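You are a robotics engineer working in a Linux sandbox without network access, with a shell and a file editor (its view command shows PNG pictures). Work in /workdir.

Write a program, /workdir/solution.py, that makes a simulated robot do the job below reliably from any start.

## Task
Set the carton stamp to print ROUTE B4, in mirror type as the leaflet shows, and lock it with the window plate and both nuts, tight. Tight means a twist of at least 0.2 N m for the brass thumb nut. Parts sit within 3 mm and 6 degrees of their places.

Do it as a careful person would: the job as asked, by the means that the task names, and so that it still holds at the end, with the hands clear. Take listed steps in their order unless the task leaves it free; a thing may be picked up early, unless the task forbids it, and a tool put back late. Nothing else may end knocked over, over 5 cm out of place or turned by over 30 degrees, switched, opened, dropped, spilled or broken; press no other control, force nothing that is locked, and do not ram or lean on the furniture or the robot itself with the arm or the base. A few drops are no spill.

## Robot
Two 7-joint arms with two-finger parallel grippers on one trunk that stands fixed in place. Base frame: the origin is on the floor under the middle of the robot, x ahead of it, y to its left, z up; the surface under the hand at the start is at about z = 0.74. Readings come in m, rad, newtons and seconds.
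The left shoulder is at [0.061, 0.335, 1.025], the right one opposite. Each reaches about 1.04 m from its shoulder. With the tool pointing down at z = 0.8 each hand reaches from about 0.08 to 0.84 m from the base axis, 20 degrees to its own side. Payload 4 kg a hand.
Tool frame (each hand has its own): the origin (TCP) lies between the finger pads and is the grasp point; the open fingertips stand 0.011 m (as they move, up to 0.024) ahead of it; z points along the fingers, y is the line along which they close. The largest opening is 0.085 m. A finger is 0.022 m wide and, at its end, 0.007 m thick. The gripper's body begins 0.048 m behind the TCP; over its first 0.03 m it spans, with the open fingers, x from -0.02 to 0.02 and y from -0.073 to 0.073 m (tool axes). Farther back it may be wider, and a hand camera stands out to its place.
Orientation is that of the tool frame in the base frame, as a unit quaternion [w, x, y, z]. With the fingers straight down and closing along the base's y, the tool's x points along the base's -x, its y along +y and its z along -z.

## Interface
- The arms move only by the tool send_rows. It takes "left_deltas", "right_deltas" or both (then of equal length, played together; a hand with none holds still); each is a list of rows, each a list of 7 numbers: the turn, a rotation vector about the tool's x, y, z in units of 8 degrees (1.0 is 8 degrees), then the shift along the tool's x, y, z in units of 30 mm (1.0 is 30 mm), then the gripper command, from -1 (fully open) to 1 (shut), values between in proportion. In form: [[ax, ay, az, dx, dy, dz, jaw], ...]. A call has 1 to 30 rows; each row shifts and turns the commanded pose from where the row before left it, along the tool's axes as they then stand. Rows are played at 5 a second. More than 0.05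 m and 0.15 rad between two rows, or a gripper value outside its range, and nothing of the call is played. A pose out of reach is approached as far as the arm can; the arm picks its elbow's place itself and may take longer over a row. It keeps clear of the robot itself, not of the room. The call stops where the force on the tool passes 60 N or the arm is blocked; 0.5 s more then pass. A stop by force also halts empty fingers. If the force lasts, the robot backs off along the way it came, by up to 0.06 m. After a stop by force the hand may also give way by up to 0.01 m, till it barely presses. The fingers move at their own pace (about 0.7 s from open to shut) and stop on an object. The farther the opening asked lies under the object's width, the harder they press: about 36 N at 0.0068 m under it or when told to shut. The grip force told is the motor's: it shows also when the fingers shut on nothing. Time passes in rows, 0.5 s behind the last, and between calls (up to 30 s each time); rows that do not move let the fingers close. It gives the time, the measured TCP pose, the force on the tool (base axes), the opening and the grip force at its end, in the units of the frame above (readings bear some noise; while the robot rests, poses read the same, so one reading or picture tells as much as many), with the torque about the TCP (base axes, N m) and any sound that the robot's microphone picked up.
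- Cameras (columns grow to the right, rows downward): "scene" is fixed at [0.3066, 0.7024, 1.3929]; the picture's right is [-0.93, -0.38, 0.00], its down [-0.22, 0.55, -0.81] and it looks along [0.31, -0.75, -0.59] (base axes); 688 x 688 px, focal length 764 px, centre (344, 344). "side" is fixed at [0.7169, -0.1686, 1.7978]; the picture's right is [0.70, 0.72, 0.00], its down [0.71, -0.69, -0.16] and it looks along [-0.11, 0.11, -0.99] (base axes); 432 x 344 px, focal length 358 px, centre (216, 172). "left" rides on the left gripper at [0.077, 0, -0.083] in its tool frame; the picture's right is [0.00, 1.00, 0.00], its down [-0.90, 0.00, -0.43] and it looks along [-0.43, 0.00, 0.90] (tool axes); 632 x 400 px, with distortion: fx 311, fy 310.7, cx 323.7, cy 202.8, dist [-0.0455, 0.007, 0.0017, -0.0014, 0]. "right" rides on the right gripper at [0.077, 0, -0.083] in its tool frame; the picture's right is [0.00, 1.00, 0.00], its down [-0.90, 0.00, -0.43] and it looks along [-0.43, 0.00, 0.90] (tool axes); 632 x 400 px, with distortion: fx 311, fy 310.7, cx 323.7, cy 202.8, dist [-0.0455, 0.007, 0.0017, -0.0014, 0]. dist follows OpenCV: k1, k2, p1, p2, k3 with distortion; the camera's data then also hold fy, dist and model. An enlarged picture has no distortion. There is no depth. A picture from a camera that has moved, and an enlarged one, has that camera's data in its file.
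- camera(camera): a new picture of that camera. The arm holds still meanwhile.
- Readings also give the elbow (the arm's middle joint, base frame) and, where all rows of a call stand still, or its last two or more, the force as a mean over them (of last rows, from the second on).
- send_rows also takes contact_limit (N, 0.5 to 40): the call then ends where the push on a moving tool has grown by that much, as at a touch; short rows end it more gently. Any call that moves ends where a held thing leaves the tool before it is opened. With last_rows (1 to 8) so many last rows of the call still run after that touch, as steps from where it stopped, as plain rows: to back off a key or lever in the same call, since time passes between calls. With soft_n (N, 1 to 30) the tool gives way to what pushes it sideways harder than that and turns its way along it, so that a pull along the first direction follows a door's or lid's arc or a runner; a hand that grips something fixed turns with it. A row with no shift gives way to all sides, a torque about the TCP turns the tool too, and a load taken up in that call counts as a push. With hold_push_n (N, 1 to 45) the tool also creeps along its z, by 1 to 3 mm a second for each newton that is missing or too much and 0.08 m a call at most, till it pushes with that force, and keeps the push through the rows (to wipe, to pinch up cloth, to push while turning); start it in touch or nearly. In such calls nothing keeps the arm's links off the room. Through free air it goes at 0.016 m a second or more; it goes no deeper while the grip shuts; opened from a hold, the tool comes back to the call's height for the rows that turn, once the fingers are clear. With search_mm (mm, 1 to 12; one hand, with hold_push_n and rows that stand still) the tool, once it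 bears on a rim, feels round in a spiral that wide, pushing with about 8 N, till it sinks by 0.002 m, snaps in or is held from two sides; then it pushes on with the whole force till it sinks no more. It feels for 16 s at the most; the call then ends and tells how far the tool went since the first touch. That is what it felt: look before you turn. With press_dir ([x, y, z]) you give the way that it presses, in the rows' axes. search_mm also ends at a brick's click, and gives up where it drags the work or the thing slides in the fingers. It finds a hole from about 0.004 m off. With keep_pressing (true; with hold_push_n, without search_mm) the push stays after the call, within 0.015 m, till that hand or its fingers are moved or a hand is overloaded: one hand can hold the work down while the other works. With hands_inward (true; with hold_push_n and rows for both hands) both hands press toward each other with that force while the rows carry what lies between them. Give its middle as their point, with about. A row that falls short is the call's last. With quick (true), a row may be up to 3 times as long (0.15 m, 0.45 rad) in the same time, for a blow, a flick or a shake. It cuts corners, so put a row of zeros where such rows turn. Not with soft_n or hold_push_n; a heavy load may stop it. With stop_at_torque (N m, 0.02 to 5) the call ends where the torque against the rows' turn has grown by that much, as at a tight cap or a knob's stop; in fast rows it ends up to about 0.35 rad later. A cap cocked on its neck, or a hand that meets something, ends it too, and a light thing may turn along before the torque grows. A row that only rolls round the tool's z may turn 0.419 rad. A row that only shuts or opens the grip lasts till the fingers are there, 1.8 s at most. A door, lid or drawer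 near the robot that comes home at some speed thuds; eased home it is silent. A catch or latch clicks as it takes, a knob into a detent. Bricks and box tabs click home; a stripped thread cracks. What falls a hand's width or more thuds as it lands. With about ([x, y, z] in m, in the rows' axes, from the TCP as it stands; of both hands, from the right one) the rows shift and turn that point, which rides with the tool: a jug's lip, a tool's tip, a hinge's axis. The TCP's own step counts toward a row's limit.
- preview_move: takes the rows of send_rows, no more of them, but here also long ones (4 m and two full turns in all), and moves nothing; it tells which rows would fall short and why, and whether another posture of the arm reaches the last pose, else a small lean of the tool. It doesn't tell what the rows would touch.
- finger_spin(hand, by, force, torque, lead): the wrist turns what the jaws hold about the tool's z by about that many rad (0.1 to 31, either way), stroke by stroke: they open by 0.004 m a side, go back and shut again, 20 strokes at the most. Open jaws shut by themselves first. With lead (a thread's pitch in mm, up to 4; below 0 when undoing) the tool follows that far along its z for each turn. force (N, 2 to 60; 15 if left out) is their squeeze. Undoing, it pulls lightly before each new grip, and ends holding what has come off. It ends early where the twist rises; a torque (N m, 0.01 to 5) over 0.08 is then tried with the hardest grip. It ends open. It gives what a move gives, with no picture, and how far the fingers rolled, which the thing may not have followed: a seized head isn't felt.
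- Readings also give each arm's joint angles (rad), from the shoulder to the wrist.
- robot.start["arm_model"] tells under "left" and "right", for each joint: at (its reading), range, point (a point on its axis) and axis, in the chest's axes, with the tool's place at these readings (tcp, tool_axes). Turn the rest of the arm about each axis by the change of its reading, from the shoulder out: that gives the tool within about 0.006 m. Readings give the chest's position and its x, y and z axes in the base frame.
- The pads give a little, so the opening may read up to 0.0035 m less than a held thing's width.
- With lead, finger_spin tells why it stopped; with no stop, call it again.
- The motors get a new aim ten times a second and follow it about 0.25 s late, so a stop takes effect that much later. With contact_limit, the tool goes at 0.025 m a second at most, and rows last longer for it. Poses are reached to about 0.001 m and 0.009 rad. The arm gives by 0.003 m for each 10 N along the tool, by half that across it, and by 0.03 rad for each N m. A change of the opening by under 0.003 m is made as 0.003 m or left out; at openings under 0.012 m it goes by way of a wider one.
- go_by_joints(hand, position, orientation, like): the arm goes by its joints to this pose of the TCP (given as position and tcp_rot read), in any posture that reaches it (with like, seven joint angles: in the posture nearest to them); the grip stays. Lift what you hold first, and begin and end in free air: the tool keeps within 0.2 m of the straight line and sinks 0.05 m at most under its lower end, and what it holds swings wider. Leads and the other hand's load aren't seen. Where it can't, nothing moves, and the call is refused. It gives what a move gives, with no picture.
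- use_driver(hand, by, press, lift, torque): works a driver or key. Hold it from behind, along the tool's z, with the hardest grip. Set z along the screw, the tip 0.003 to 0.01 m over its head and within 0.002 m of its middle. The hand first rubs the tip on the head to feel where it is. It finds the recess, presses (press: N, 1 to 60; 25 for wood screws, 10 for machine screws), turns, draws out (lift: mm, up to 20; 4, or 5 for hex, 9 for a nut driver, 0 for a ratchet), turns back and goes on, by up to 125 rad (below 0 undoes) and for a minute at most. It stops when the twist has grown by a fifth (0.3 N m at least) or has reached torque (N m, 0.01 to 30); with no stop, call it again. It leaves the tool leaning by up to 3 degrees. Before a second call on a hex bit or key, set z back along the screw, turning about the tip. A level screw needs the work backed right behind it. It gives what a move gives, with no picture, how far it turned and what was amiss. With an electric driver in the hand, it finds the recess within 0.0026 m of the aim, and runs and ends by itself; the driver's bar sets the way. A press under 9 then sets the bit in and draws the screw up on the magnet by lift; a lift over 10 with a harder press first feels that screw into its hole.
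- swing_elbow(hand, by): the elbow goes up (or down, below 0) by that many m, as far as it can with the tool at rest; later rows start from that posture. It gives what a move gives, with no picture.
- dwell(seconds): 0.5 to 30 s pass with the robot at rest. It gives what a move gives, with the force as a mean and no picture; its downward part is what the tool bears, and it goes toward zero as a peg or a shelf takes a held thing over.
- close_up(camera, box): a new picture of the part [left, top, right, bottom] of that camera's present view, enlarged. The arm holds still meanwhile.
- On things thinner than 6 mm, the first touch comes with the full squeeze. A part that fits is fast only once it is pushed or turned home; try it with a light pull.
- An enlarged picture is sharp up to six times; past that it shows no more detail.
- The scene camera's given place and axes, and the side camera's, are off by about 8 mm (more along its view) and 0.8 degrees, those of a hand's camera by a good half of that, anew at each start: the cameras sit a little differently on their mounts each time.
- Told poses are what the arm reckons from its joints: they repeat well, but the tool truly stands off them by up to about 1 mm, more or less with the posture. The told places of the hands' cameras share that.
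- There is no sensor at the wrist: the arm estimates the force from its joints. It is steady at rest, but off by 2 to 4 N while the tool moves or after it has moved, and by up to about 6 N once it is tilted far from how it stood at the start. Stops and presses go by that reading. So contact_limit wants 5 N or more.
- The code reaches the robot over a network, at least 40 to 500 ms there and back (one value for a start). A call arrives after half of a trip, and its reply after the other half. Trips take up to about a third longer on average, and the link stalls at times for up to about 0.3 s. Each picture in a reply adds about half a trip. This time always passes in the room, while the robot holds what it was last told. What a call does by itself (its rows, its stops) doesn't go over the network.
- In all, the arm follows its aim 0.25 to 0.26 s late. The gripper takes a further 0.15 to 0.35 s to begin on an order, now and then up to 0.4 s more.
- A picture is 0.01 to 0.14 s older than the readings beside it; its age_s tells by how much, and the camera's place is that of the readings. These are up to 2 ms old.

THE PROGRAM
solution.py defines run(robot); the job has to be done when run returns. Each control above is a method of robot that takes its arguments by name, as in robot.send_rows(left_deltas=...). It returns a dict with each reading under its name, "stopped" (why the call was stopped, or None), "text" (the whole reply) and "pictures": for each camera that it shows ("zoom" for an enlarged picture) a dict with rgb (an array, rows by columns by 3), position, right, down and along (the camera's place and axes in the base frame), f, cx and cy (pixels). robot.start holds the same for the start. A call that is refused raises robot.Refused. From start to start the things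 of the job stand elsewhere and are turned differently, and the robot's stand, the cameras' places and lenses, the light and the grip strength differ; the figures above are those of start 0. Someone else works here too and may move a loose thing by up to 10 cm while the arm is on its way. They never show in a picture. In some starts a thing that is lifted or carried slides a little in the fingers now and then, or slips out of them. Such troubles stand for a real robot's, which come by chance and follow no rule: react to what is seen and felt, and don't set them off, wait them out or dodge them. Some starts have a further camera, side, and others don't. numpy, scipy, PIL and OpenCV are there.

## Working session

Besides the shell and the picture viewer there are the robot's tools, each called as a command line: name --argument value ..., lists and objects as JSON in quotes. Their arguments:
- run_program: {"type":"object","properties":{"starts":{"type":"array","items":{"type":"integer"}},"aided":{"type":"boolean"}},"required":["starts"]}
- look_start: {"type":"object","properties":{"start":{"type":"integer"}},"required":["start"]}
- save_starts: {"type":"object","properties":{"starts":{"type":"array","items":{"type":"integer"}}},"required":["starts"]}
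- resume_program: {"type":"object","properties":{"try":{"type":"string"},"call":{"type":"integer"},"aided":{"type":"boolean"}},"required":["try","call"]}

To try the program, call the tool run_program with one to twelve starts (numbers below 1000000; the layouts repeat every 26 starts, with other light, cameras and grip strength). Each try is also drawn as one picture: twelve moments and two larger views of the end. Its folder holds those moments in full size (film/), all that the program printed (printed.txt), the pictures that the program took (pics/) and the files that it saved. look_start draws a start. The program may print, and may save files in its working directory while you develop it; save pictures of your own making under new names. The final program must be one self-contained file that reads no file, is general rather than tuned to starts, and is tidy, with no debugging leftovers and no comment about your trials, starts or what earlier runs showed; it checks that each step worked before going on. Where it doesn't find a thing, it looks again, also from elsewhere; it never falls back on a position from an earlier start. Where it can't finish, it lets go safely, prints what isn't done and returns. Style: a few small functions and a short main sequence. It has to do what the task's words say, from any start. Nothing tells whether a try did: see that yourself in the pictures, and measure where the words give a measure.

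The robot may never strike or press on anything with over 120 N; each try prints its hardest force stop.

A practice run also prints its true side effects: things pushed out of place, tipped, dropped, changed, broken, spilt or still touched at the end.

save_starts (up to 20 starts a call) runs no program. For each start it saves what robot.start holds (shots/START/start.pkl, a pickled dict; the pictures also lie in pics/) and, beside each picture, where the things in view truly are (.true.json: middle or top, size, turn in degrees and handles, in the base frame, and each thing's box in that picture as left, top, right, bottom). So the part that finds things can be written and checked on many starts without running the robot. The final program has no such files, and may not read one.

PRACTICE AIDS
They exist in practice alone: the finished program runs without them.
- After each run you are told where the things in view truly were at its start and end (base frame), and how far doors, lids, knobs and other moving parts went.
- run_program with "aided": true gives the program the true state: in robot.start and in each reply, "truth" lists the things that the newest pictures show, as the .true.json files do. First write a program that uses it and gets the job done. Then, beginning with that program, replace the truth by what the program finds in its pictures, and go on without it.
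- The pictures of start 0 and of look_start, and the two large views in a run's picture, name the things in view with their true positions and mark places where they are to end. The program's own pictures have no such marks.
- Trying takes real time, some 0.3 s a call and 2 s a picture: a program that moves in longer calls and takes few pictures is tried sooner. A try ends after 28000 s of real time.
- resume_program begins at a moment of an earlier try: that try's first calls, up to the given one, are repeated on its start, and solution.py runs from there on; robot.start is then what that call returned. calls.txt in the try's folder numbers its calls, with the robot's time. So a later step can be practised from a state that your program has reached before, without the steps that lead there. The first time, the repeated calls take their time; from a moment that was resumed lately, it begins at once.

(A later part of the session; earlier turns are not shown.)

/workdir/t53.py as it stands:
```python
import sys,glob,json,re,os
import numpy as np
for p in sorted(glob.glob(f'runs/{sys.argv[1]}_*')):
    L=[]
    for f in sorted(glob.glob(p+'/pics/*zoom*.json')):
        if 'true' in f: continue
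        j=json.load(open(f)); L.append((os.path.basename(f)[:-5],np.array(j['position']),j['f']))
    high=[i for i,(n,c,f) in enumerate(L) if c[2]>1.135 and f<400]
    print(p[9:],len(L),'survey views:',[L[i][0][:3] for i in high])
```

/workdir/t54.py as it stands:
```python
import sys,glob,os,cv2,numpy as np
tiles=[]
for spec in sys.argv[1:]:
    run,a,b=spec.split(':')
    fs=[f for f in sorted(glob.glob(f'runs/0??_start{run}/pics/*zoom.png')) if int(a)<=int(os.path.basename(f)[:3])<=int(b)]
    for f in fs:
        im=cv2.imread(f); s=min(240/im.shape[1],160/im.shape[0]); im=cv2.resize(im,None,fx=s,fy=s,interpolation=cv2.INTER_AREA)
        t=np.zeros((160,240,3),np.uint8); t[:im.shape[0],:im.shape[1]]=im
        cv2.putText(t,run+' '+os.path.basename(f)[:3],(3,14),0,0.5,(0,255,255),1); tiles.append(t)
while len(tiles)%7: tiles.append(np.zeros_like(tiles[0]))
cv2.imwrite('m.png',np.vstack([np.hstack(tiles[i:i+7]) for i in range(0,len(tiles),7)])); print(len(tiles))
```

View /workdir/runs/053_start9009/film.png

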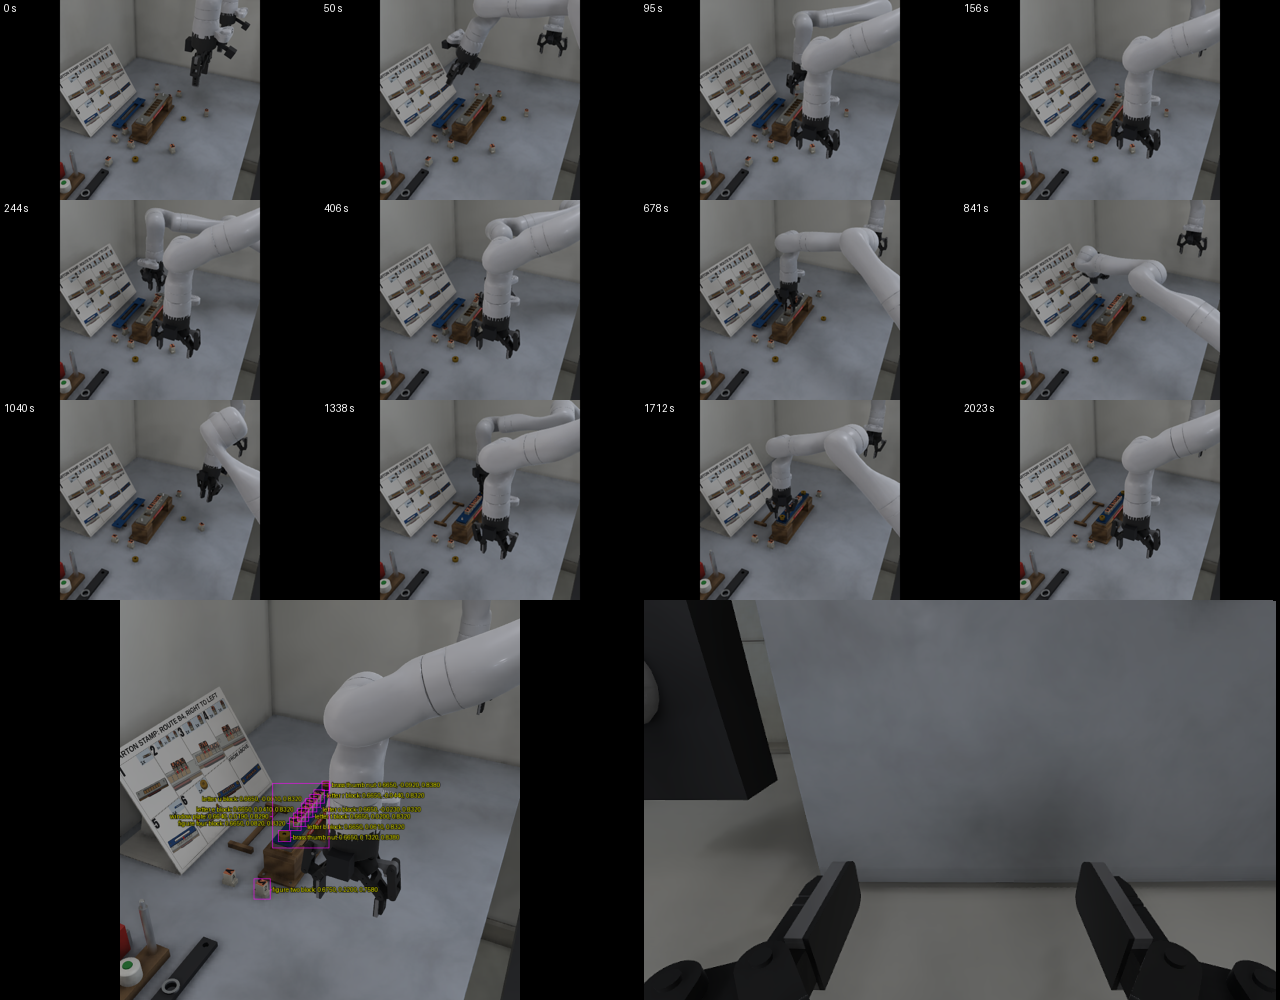

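```bash
cd /workdir && python t53.py 053; python t54.py 9009:0:999 && python - <<'E'
import cv2
m=cv2.imread('/workdir/m.png'); print(m.shape)
cv2.imwrite('/workdir/tmp/m1.png', m[160*4:160*12]); cv2.imwrite('/workdir/tmp/m2.png', m[160*12:])
E
```

```text
start9008 68 survey views: ['008', '027', '042', '052', '078', '081']
start9009 130 survey views: ['008', '028', '041', '053', '080', '085', '187', '220', '252', '286', '288', '373', '402', '433', '435', '477', '504', '626', '727', '729', '735']
start9010 64 survey views: ['009', '029', '041', '052', '079', '083']
start9011 93 survey views: ['009', '029', '041', '054', '080', '085', '204', '240', '269', '298', '557', '559', '565']
start9012 60 survey views: ['006', '025', '038', '046', '072', '074']
start9013 67 survey views: ['008', '028', '044', '049', '076', '080']
start9014 62 survey views: ['006', '026', '039', '048', '074', '079']
start9015 68 survey views: ['009', '029', '043', '054', '081', '085']
start9016 62 survey views: ['008', '028', '042', '050', '076', '080']
start9017 104 survey views: ['008', '028', '045', '053', '079', '083', '155', '193', '506', '513', '524']
start9018 67 survey views: ['009', '029', '042', '056', '083', '086']
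start9019 64 survey views: ['009', '029', '041', '052', '078', '083']
133
(3040, 1680, 3)
```

View /workdir/tmp/m1.png

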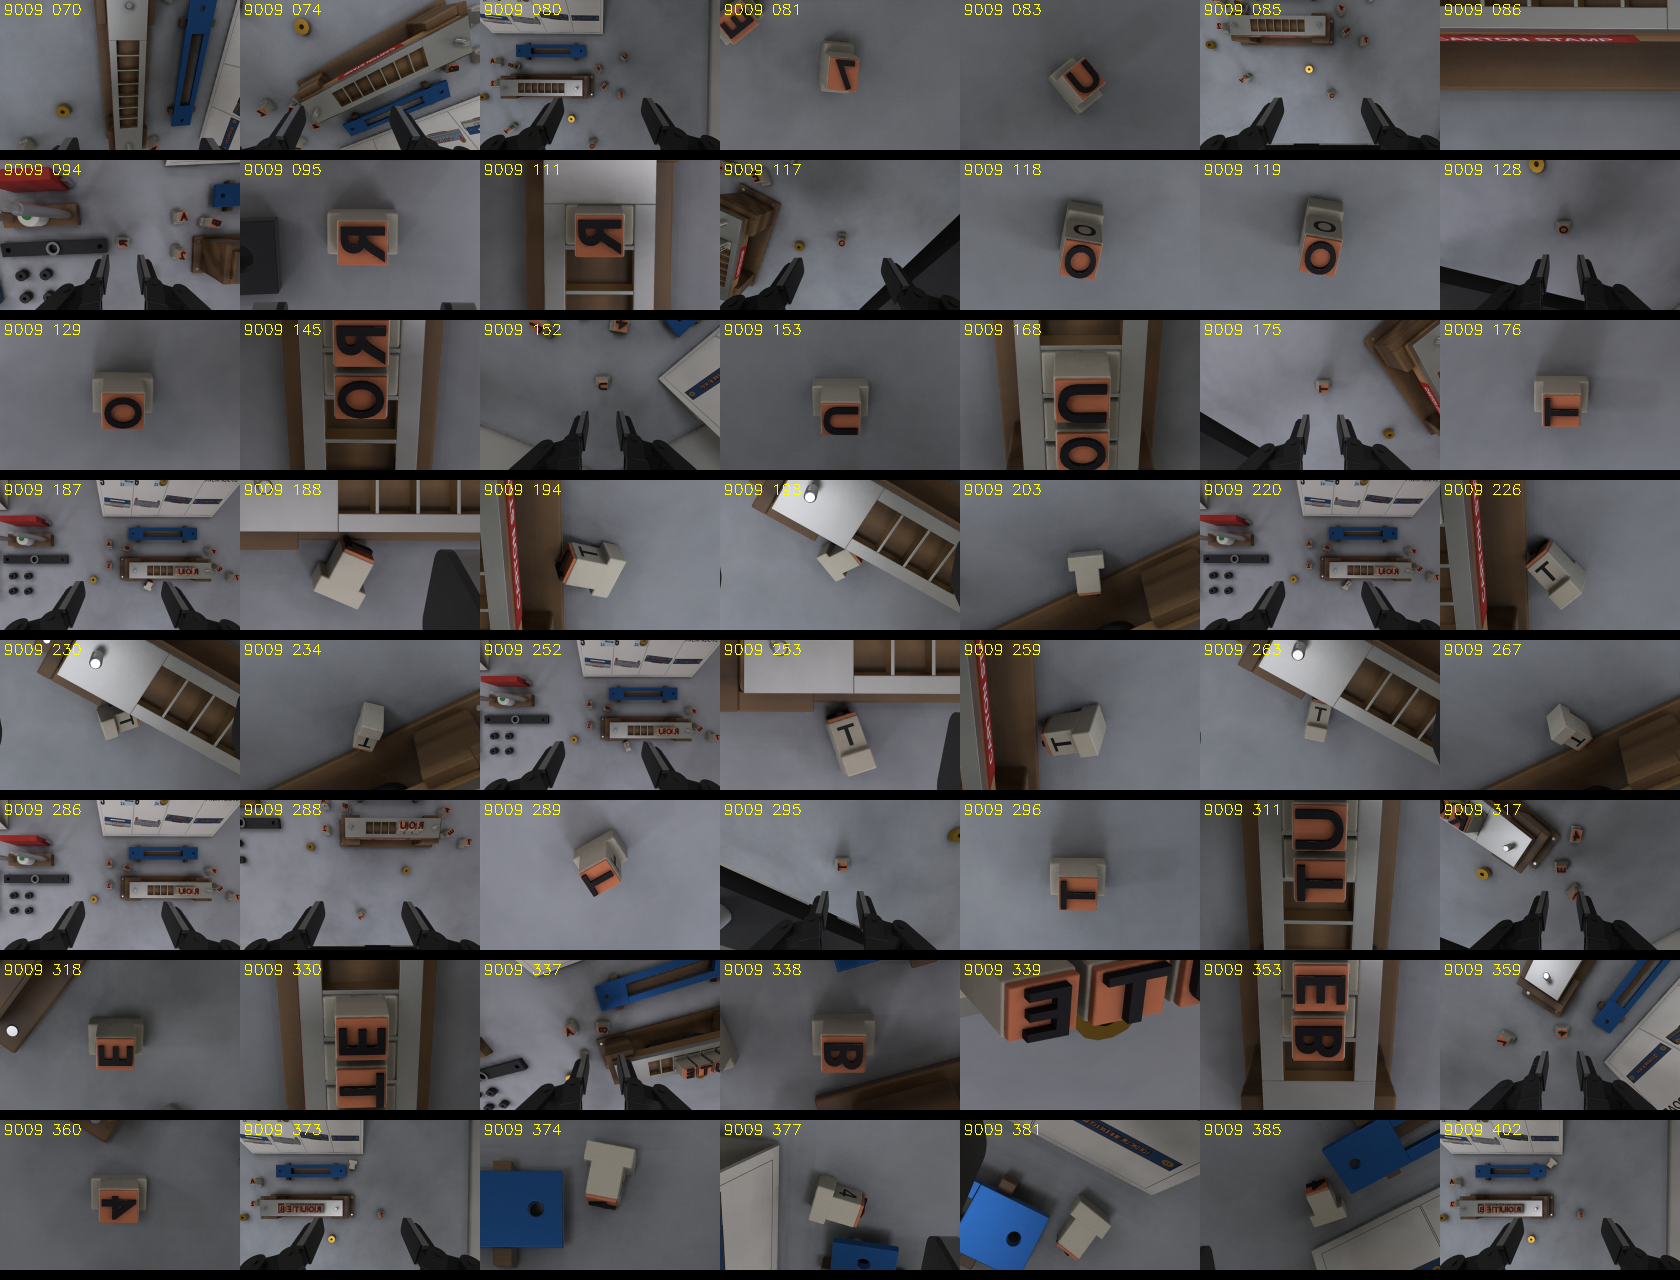

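View /workdir/tmp/m2.png

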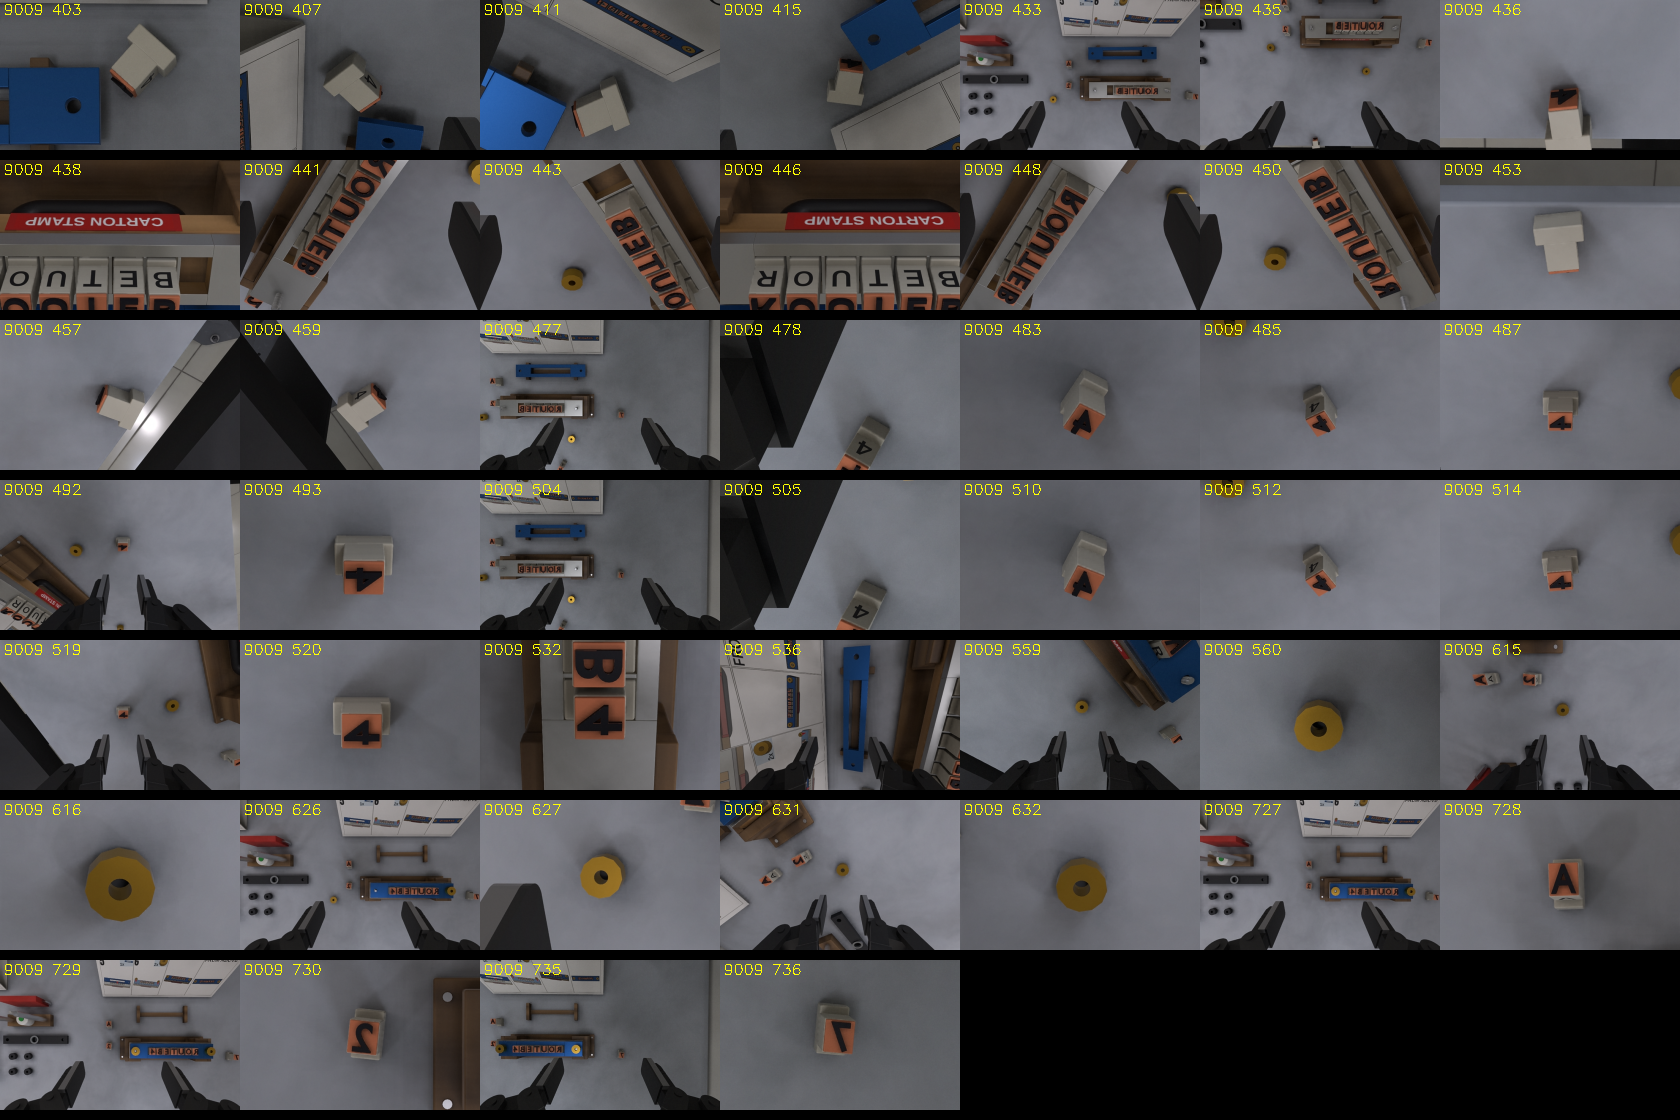

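```bash
cd /workdir && python t54.py 9011:180:350 9011:550:600 && cp m.png tmp/m1.png && python t54.py 9017:130:260 9017:500:600 && cp m.png tmp/m2.png; grep -n -B3 -A3 finger_spin runs/053_start9015/calls.txt | head -30; python t54.py 9015:230:330 && cp m.png tmp/m3.png
```

```text
42
42
263-263 567.2 s send_rows
264-264 569.0 s send_rows
265-265 571.6 s send_rows
266:266 583.4 s finger_spin
267-267 585.5 s send_rows
268-268 587.1 s send_rows
269-269 588.5 s send_rows
270-270 590.2 s send_rows
271-271 593.1 s send_rows
272:272 605.6 s finger_spin
273-273 607.5 s send_rows
274-274 609.5 s send_rows
275-275 611.0 s send_rows
--
280-280 621.2 s send_rows
281-281 623.0 s send_rows
282-282 625.8 s send_rows
283:283 690.1 s finger_spin
284-284 692.1 s send_rows
285-285 693.7 s send_rows
286-286 696.7 s send_rows
--
288-288 702.3 s send_rows
289-289 704.2 s send_rows
290-290 707.1 s send_rows
291:291 768.8 s finger_spin
292-292 770.9 s send_rows
293-293 772.4 s send_rows
294-294 775.4 s send_rows
--
14
```

View /workdir/tmp/m1.png

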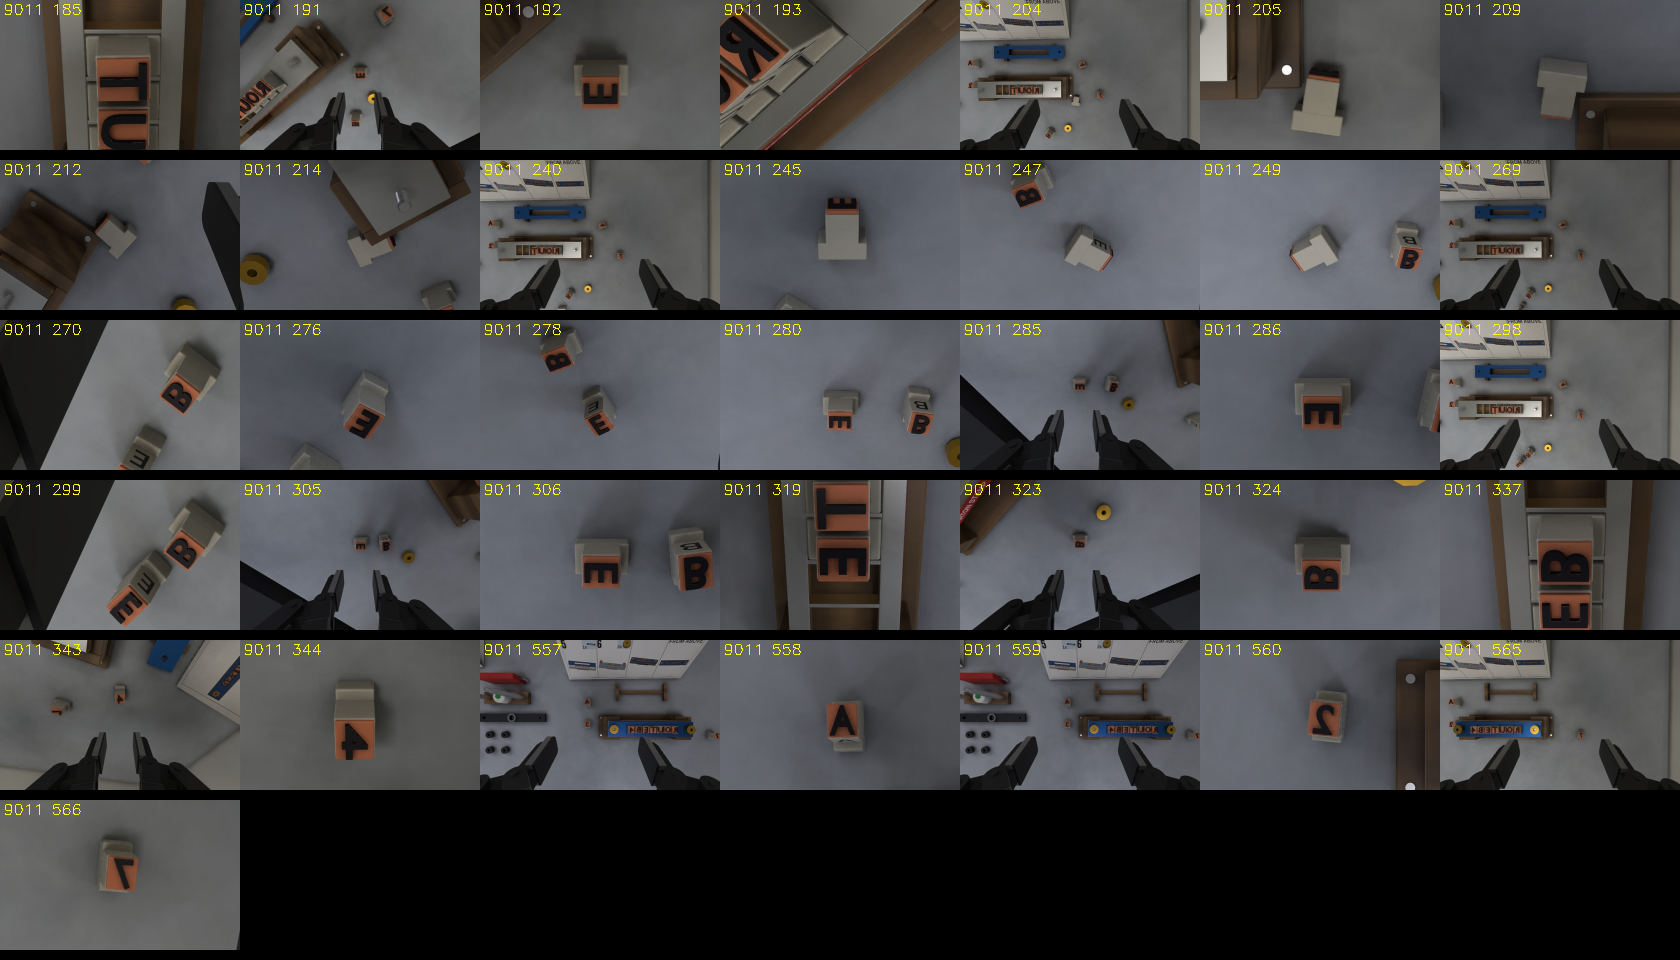

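View /workdir/tmp/m2.png

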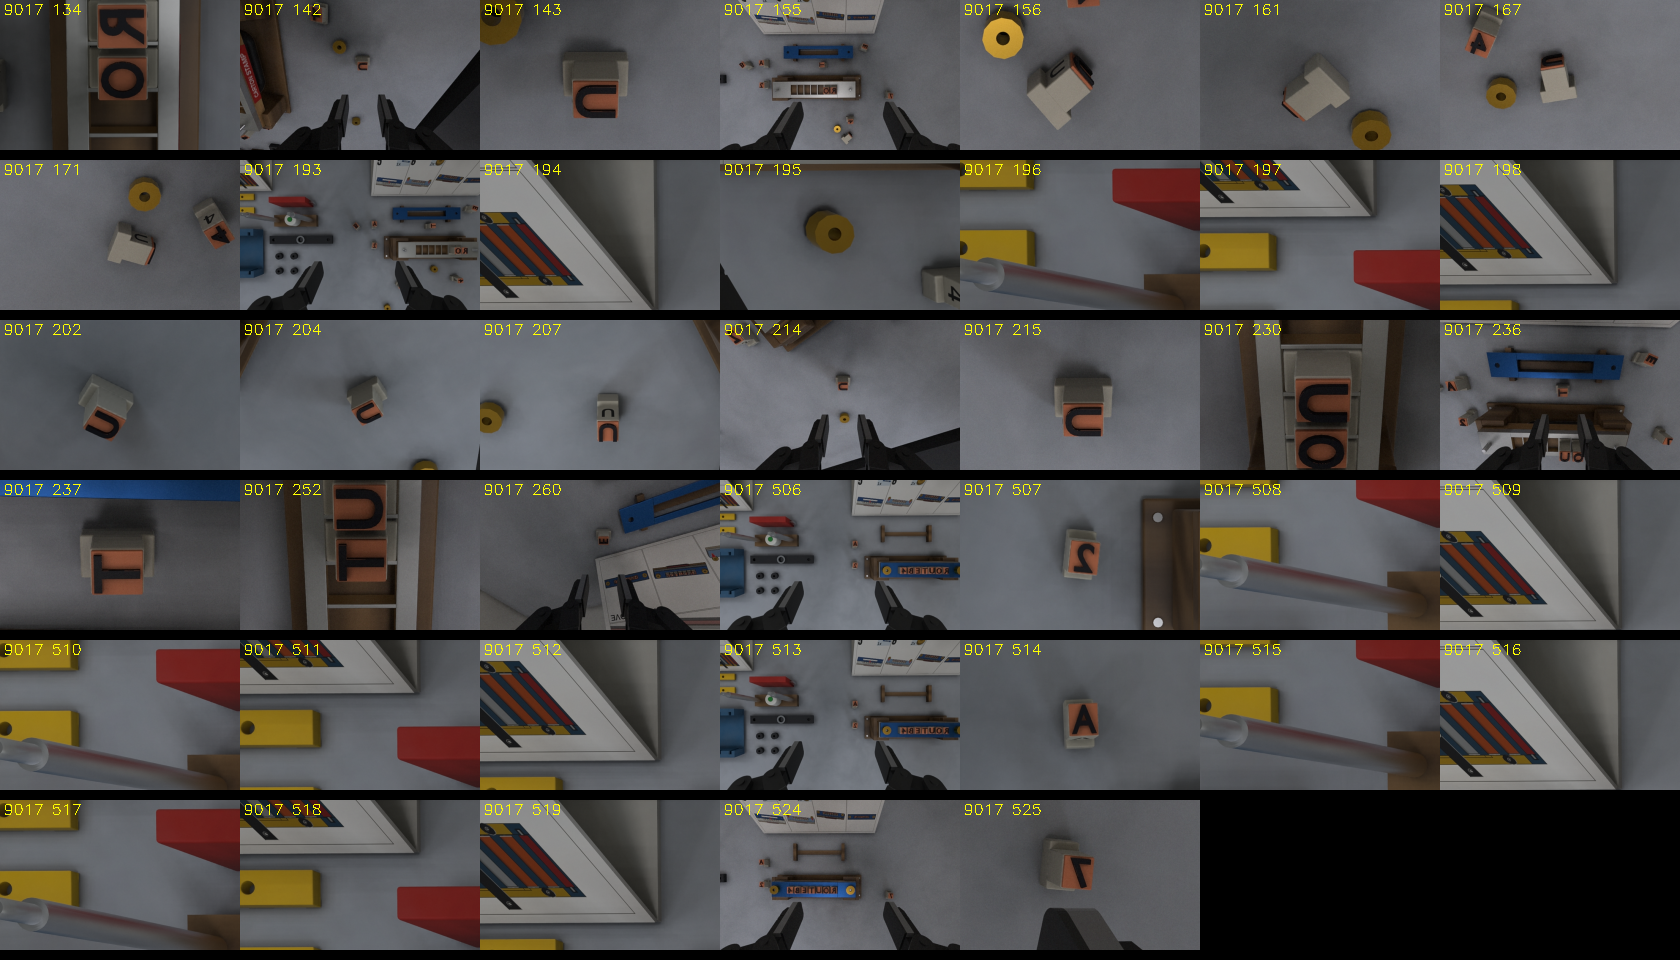

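```bash
cd /workdir && md5sum solution.py tmp/final_e.py runs/053_start90*/solution.py | awk '{print $1}' | uniq -c; grep -nE "open\(|pickle|truth|note\(.*'|DROP|INJECT" solution.py | head; grep -n "print(" solution.py
```

```text
     14 053cd312a5c8f4c065494466e084a7f3
1394:        print('The stamp is set to ROUTE B4 and locked.')
1396:        print(f'Stopped: {trouble}. Not done: {", ".join(steps)}.')
```

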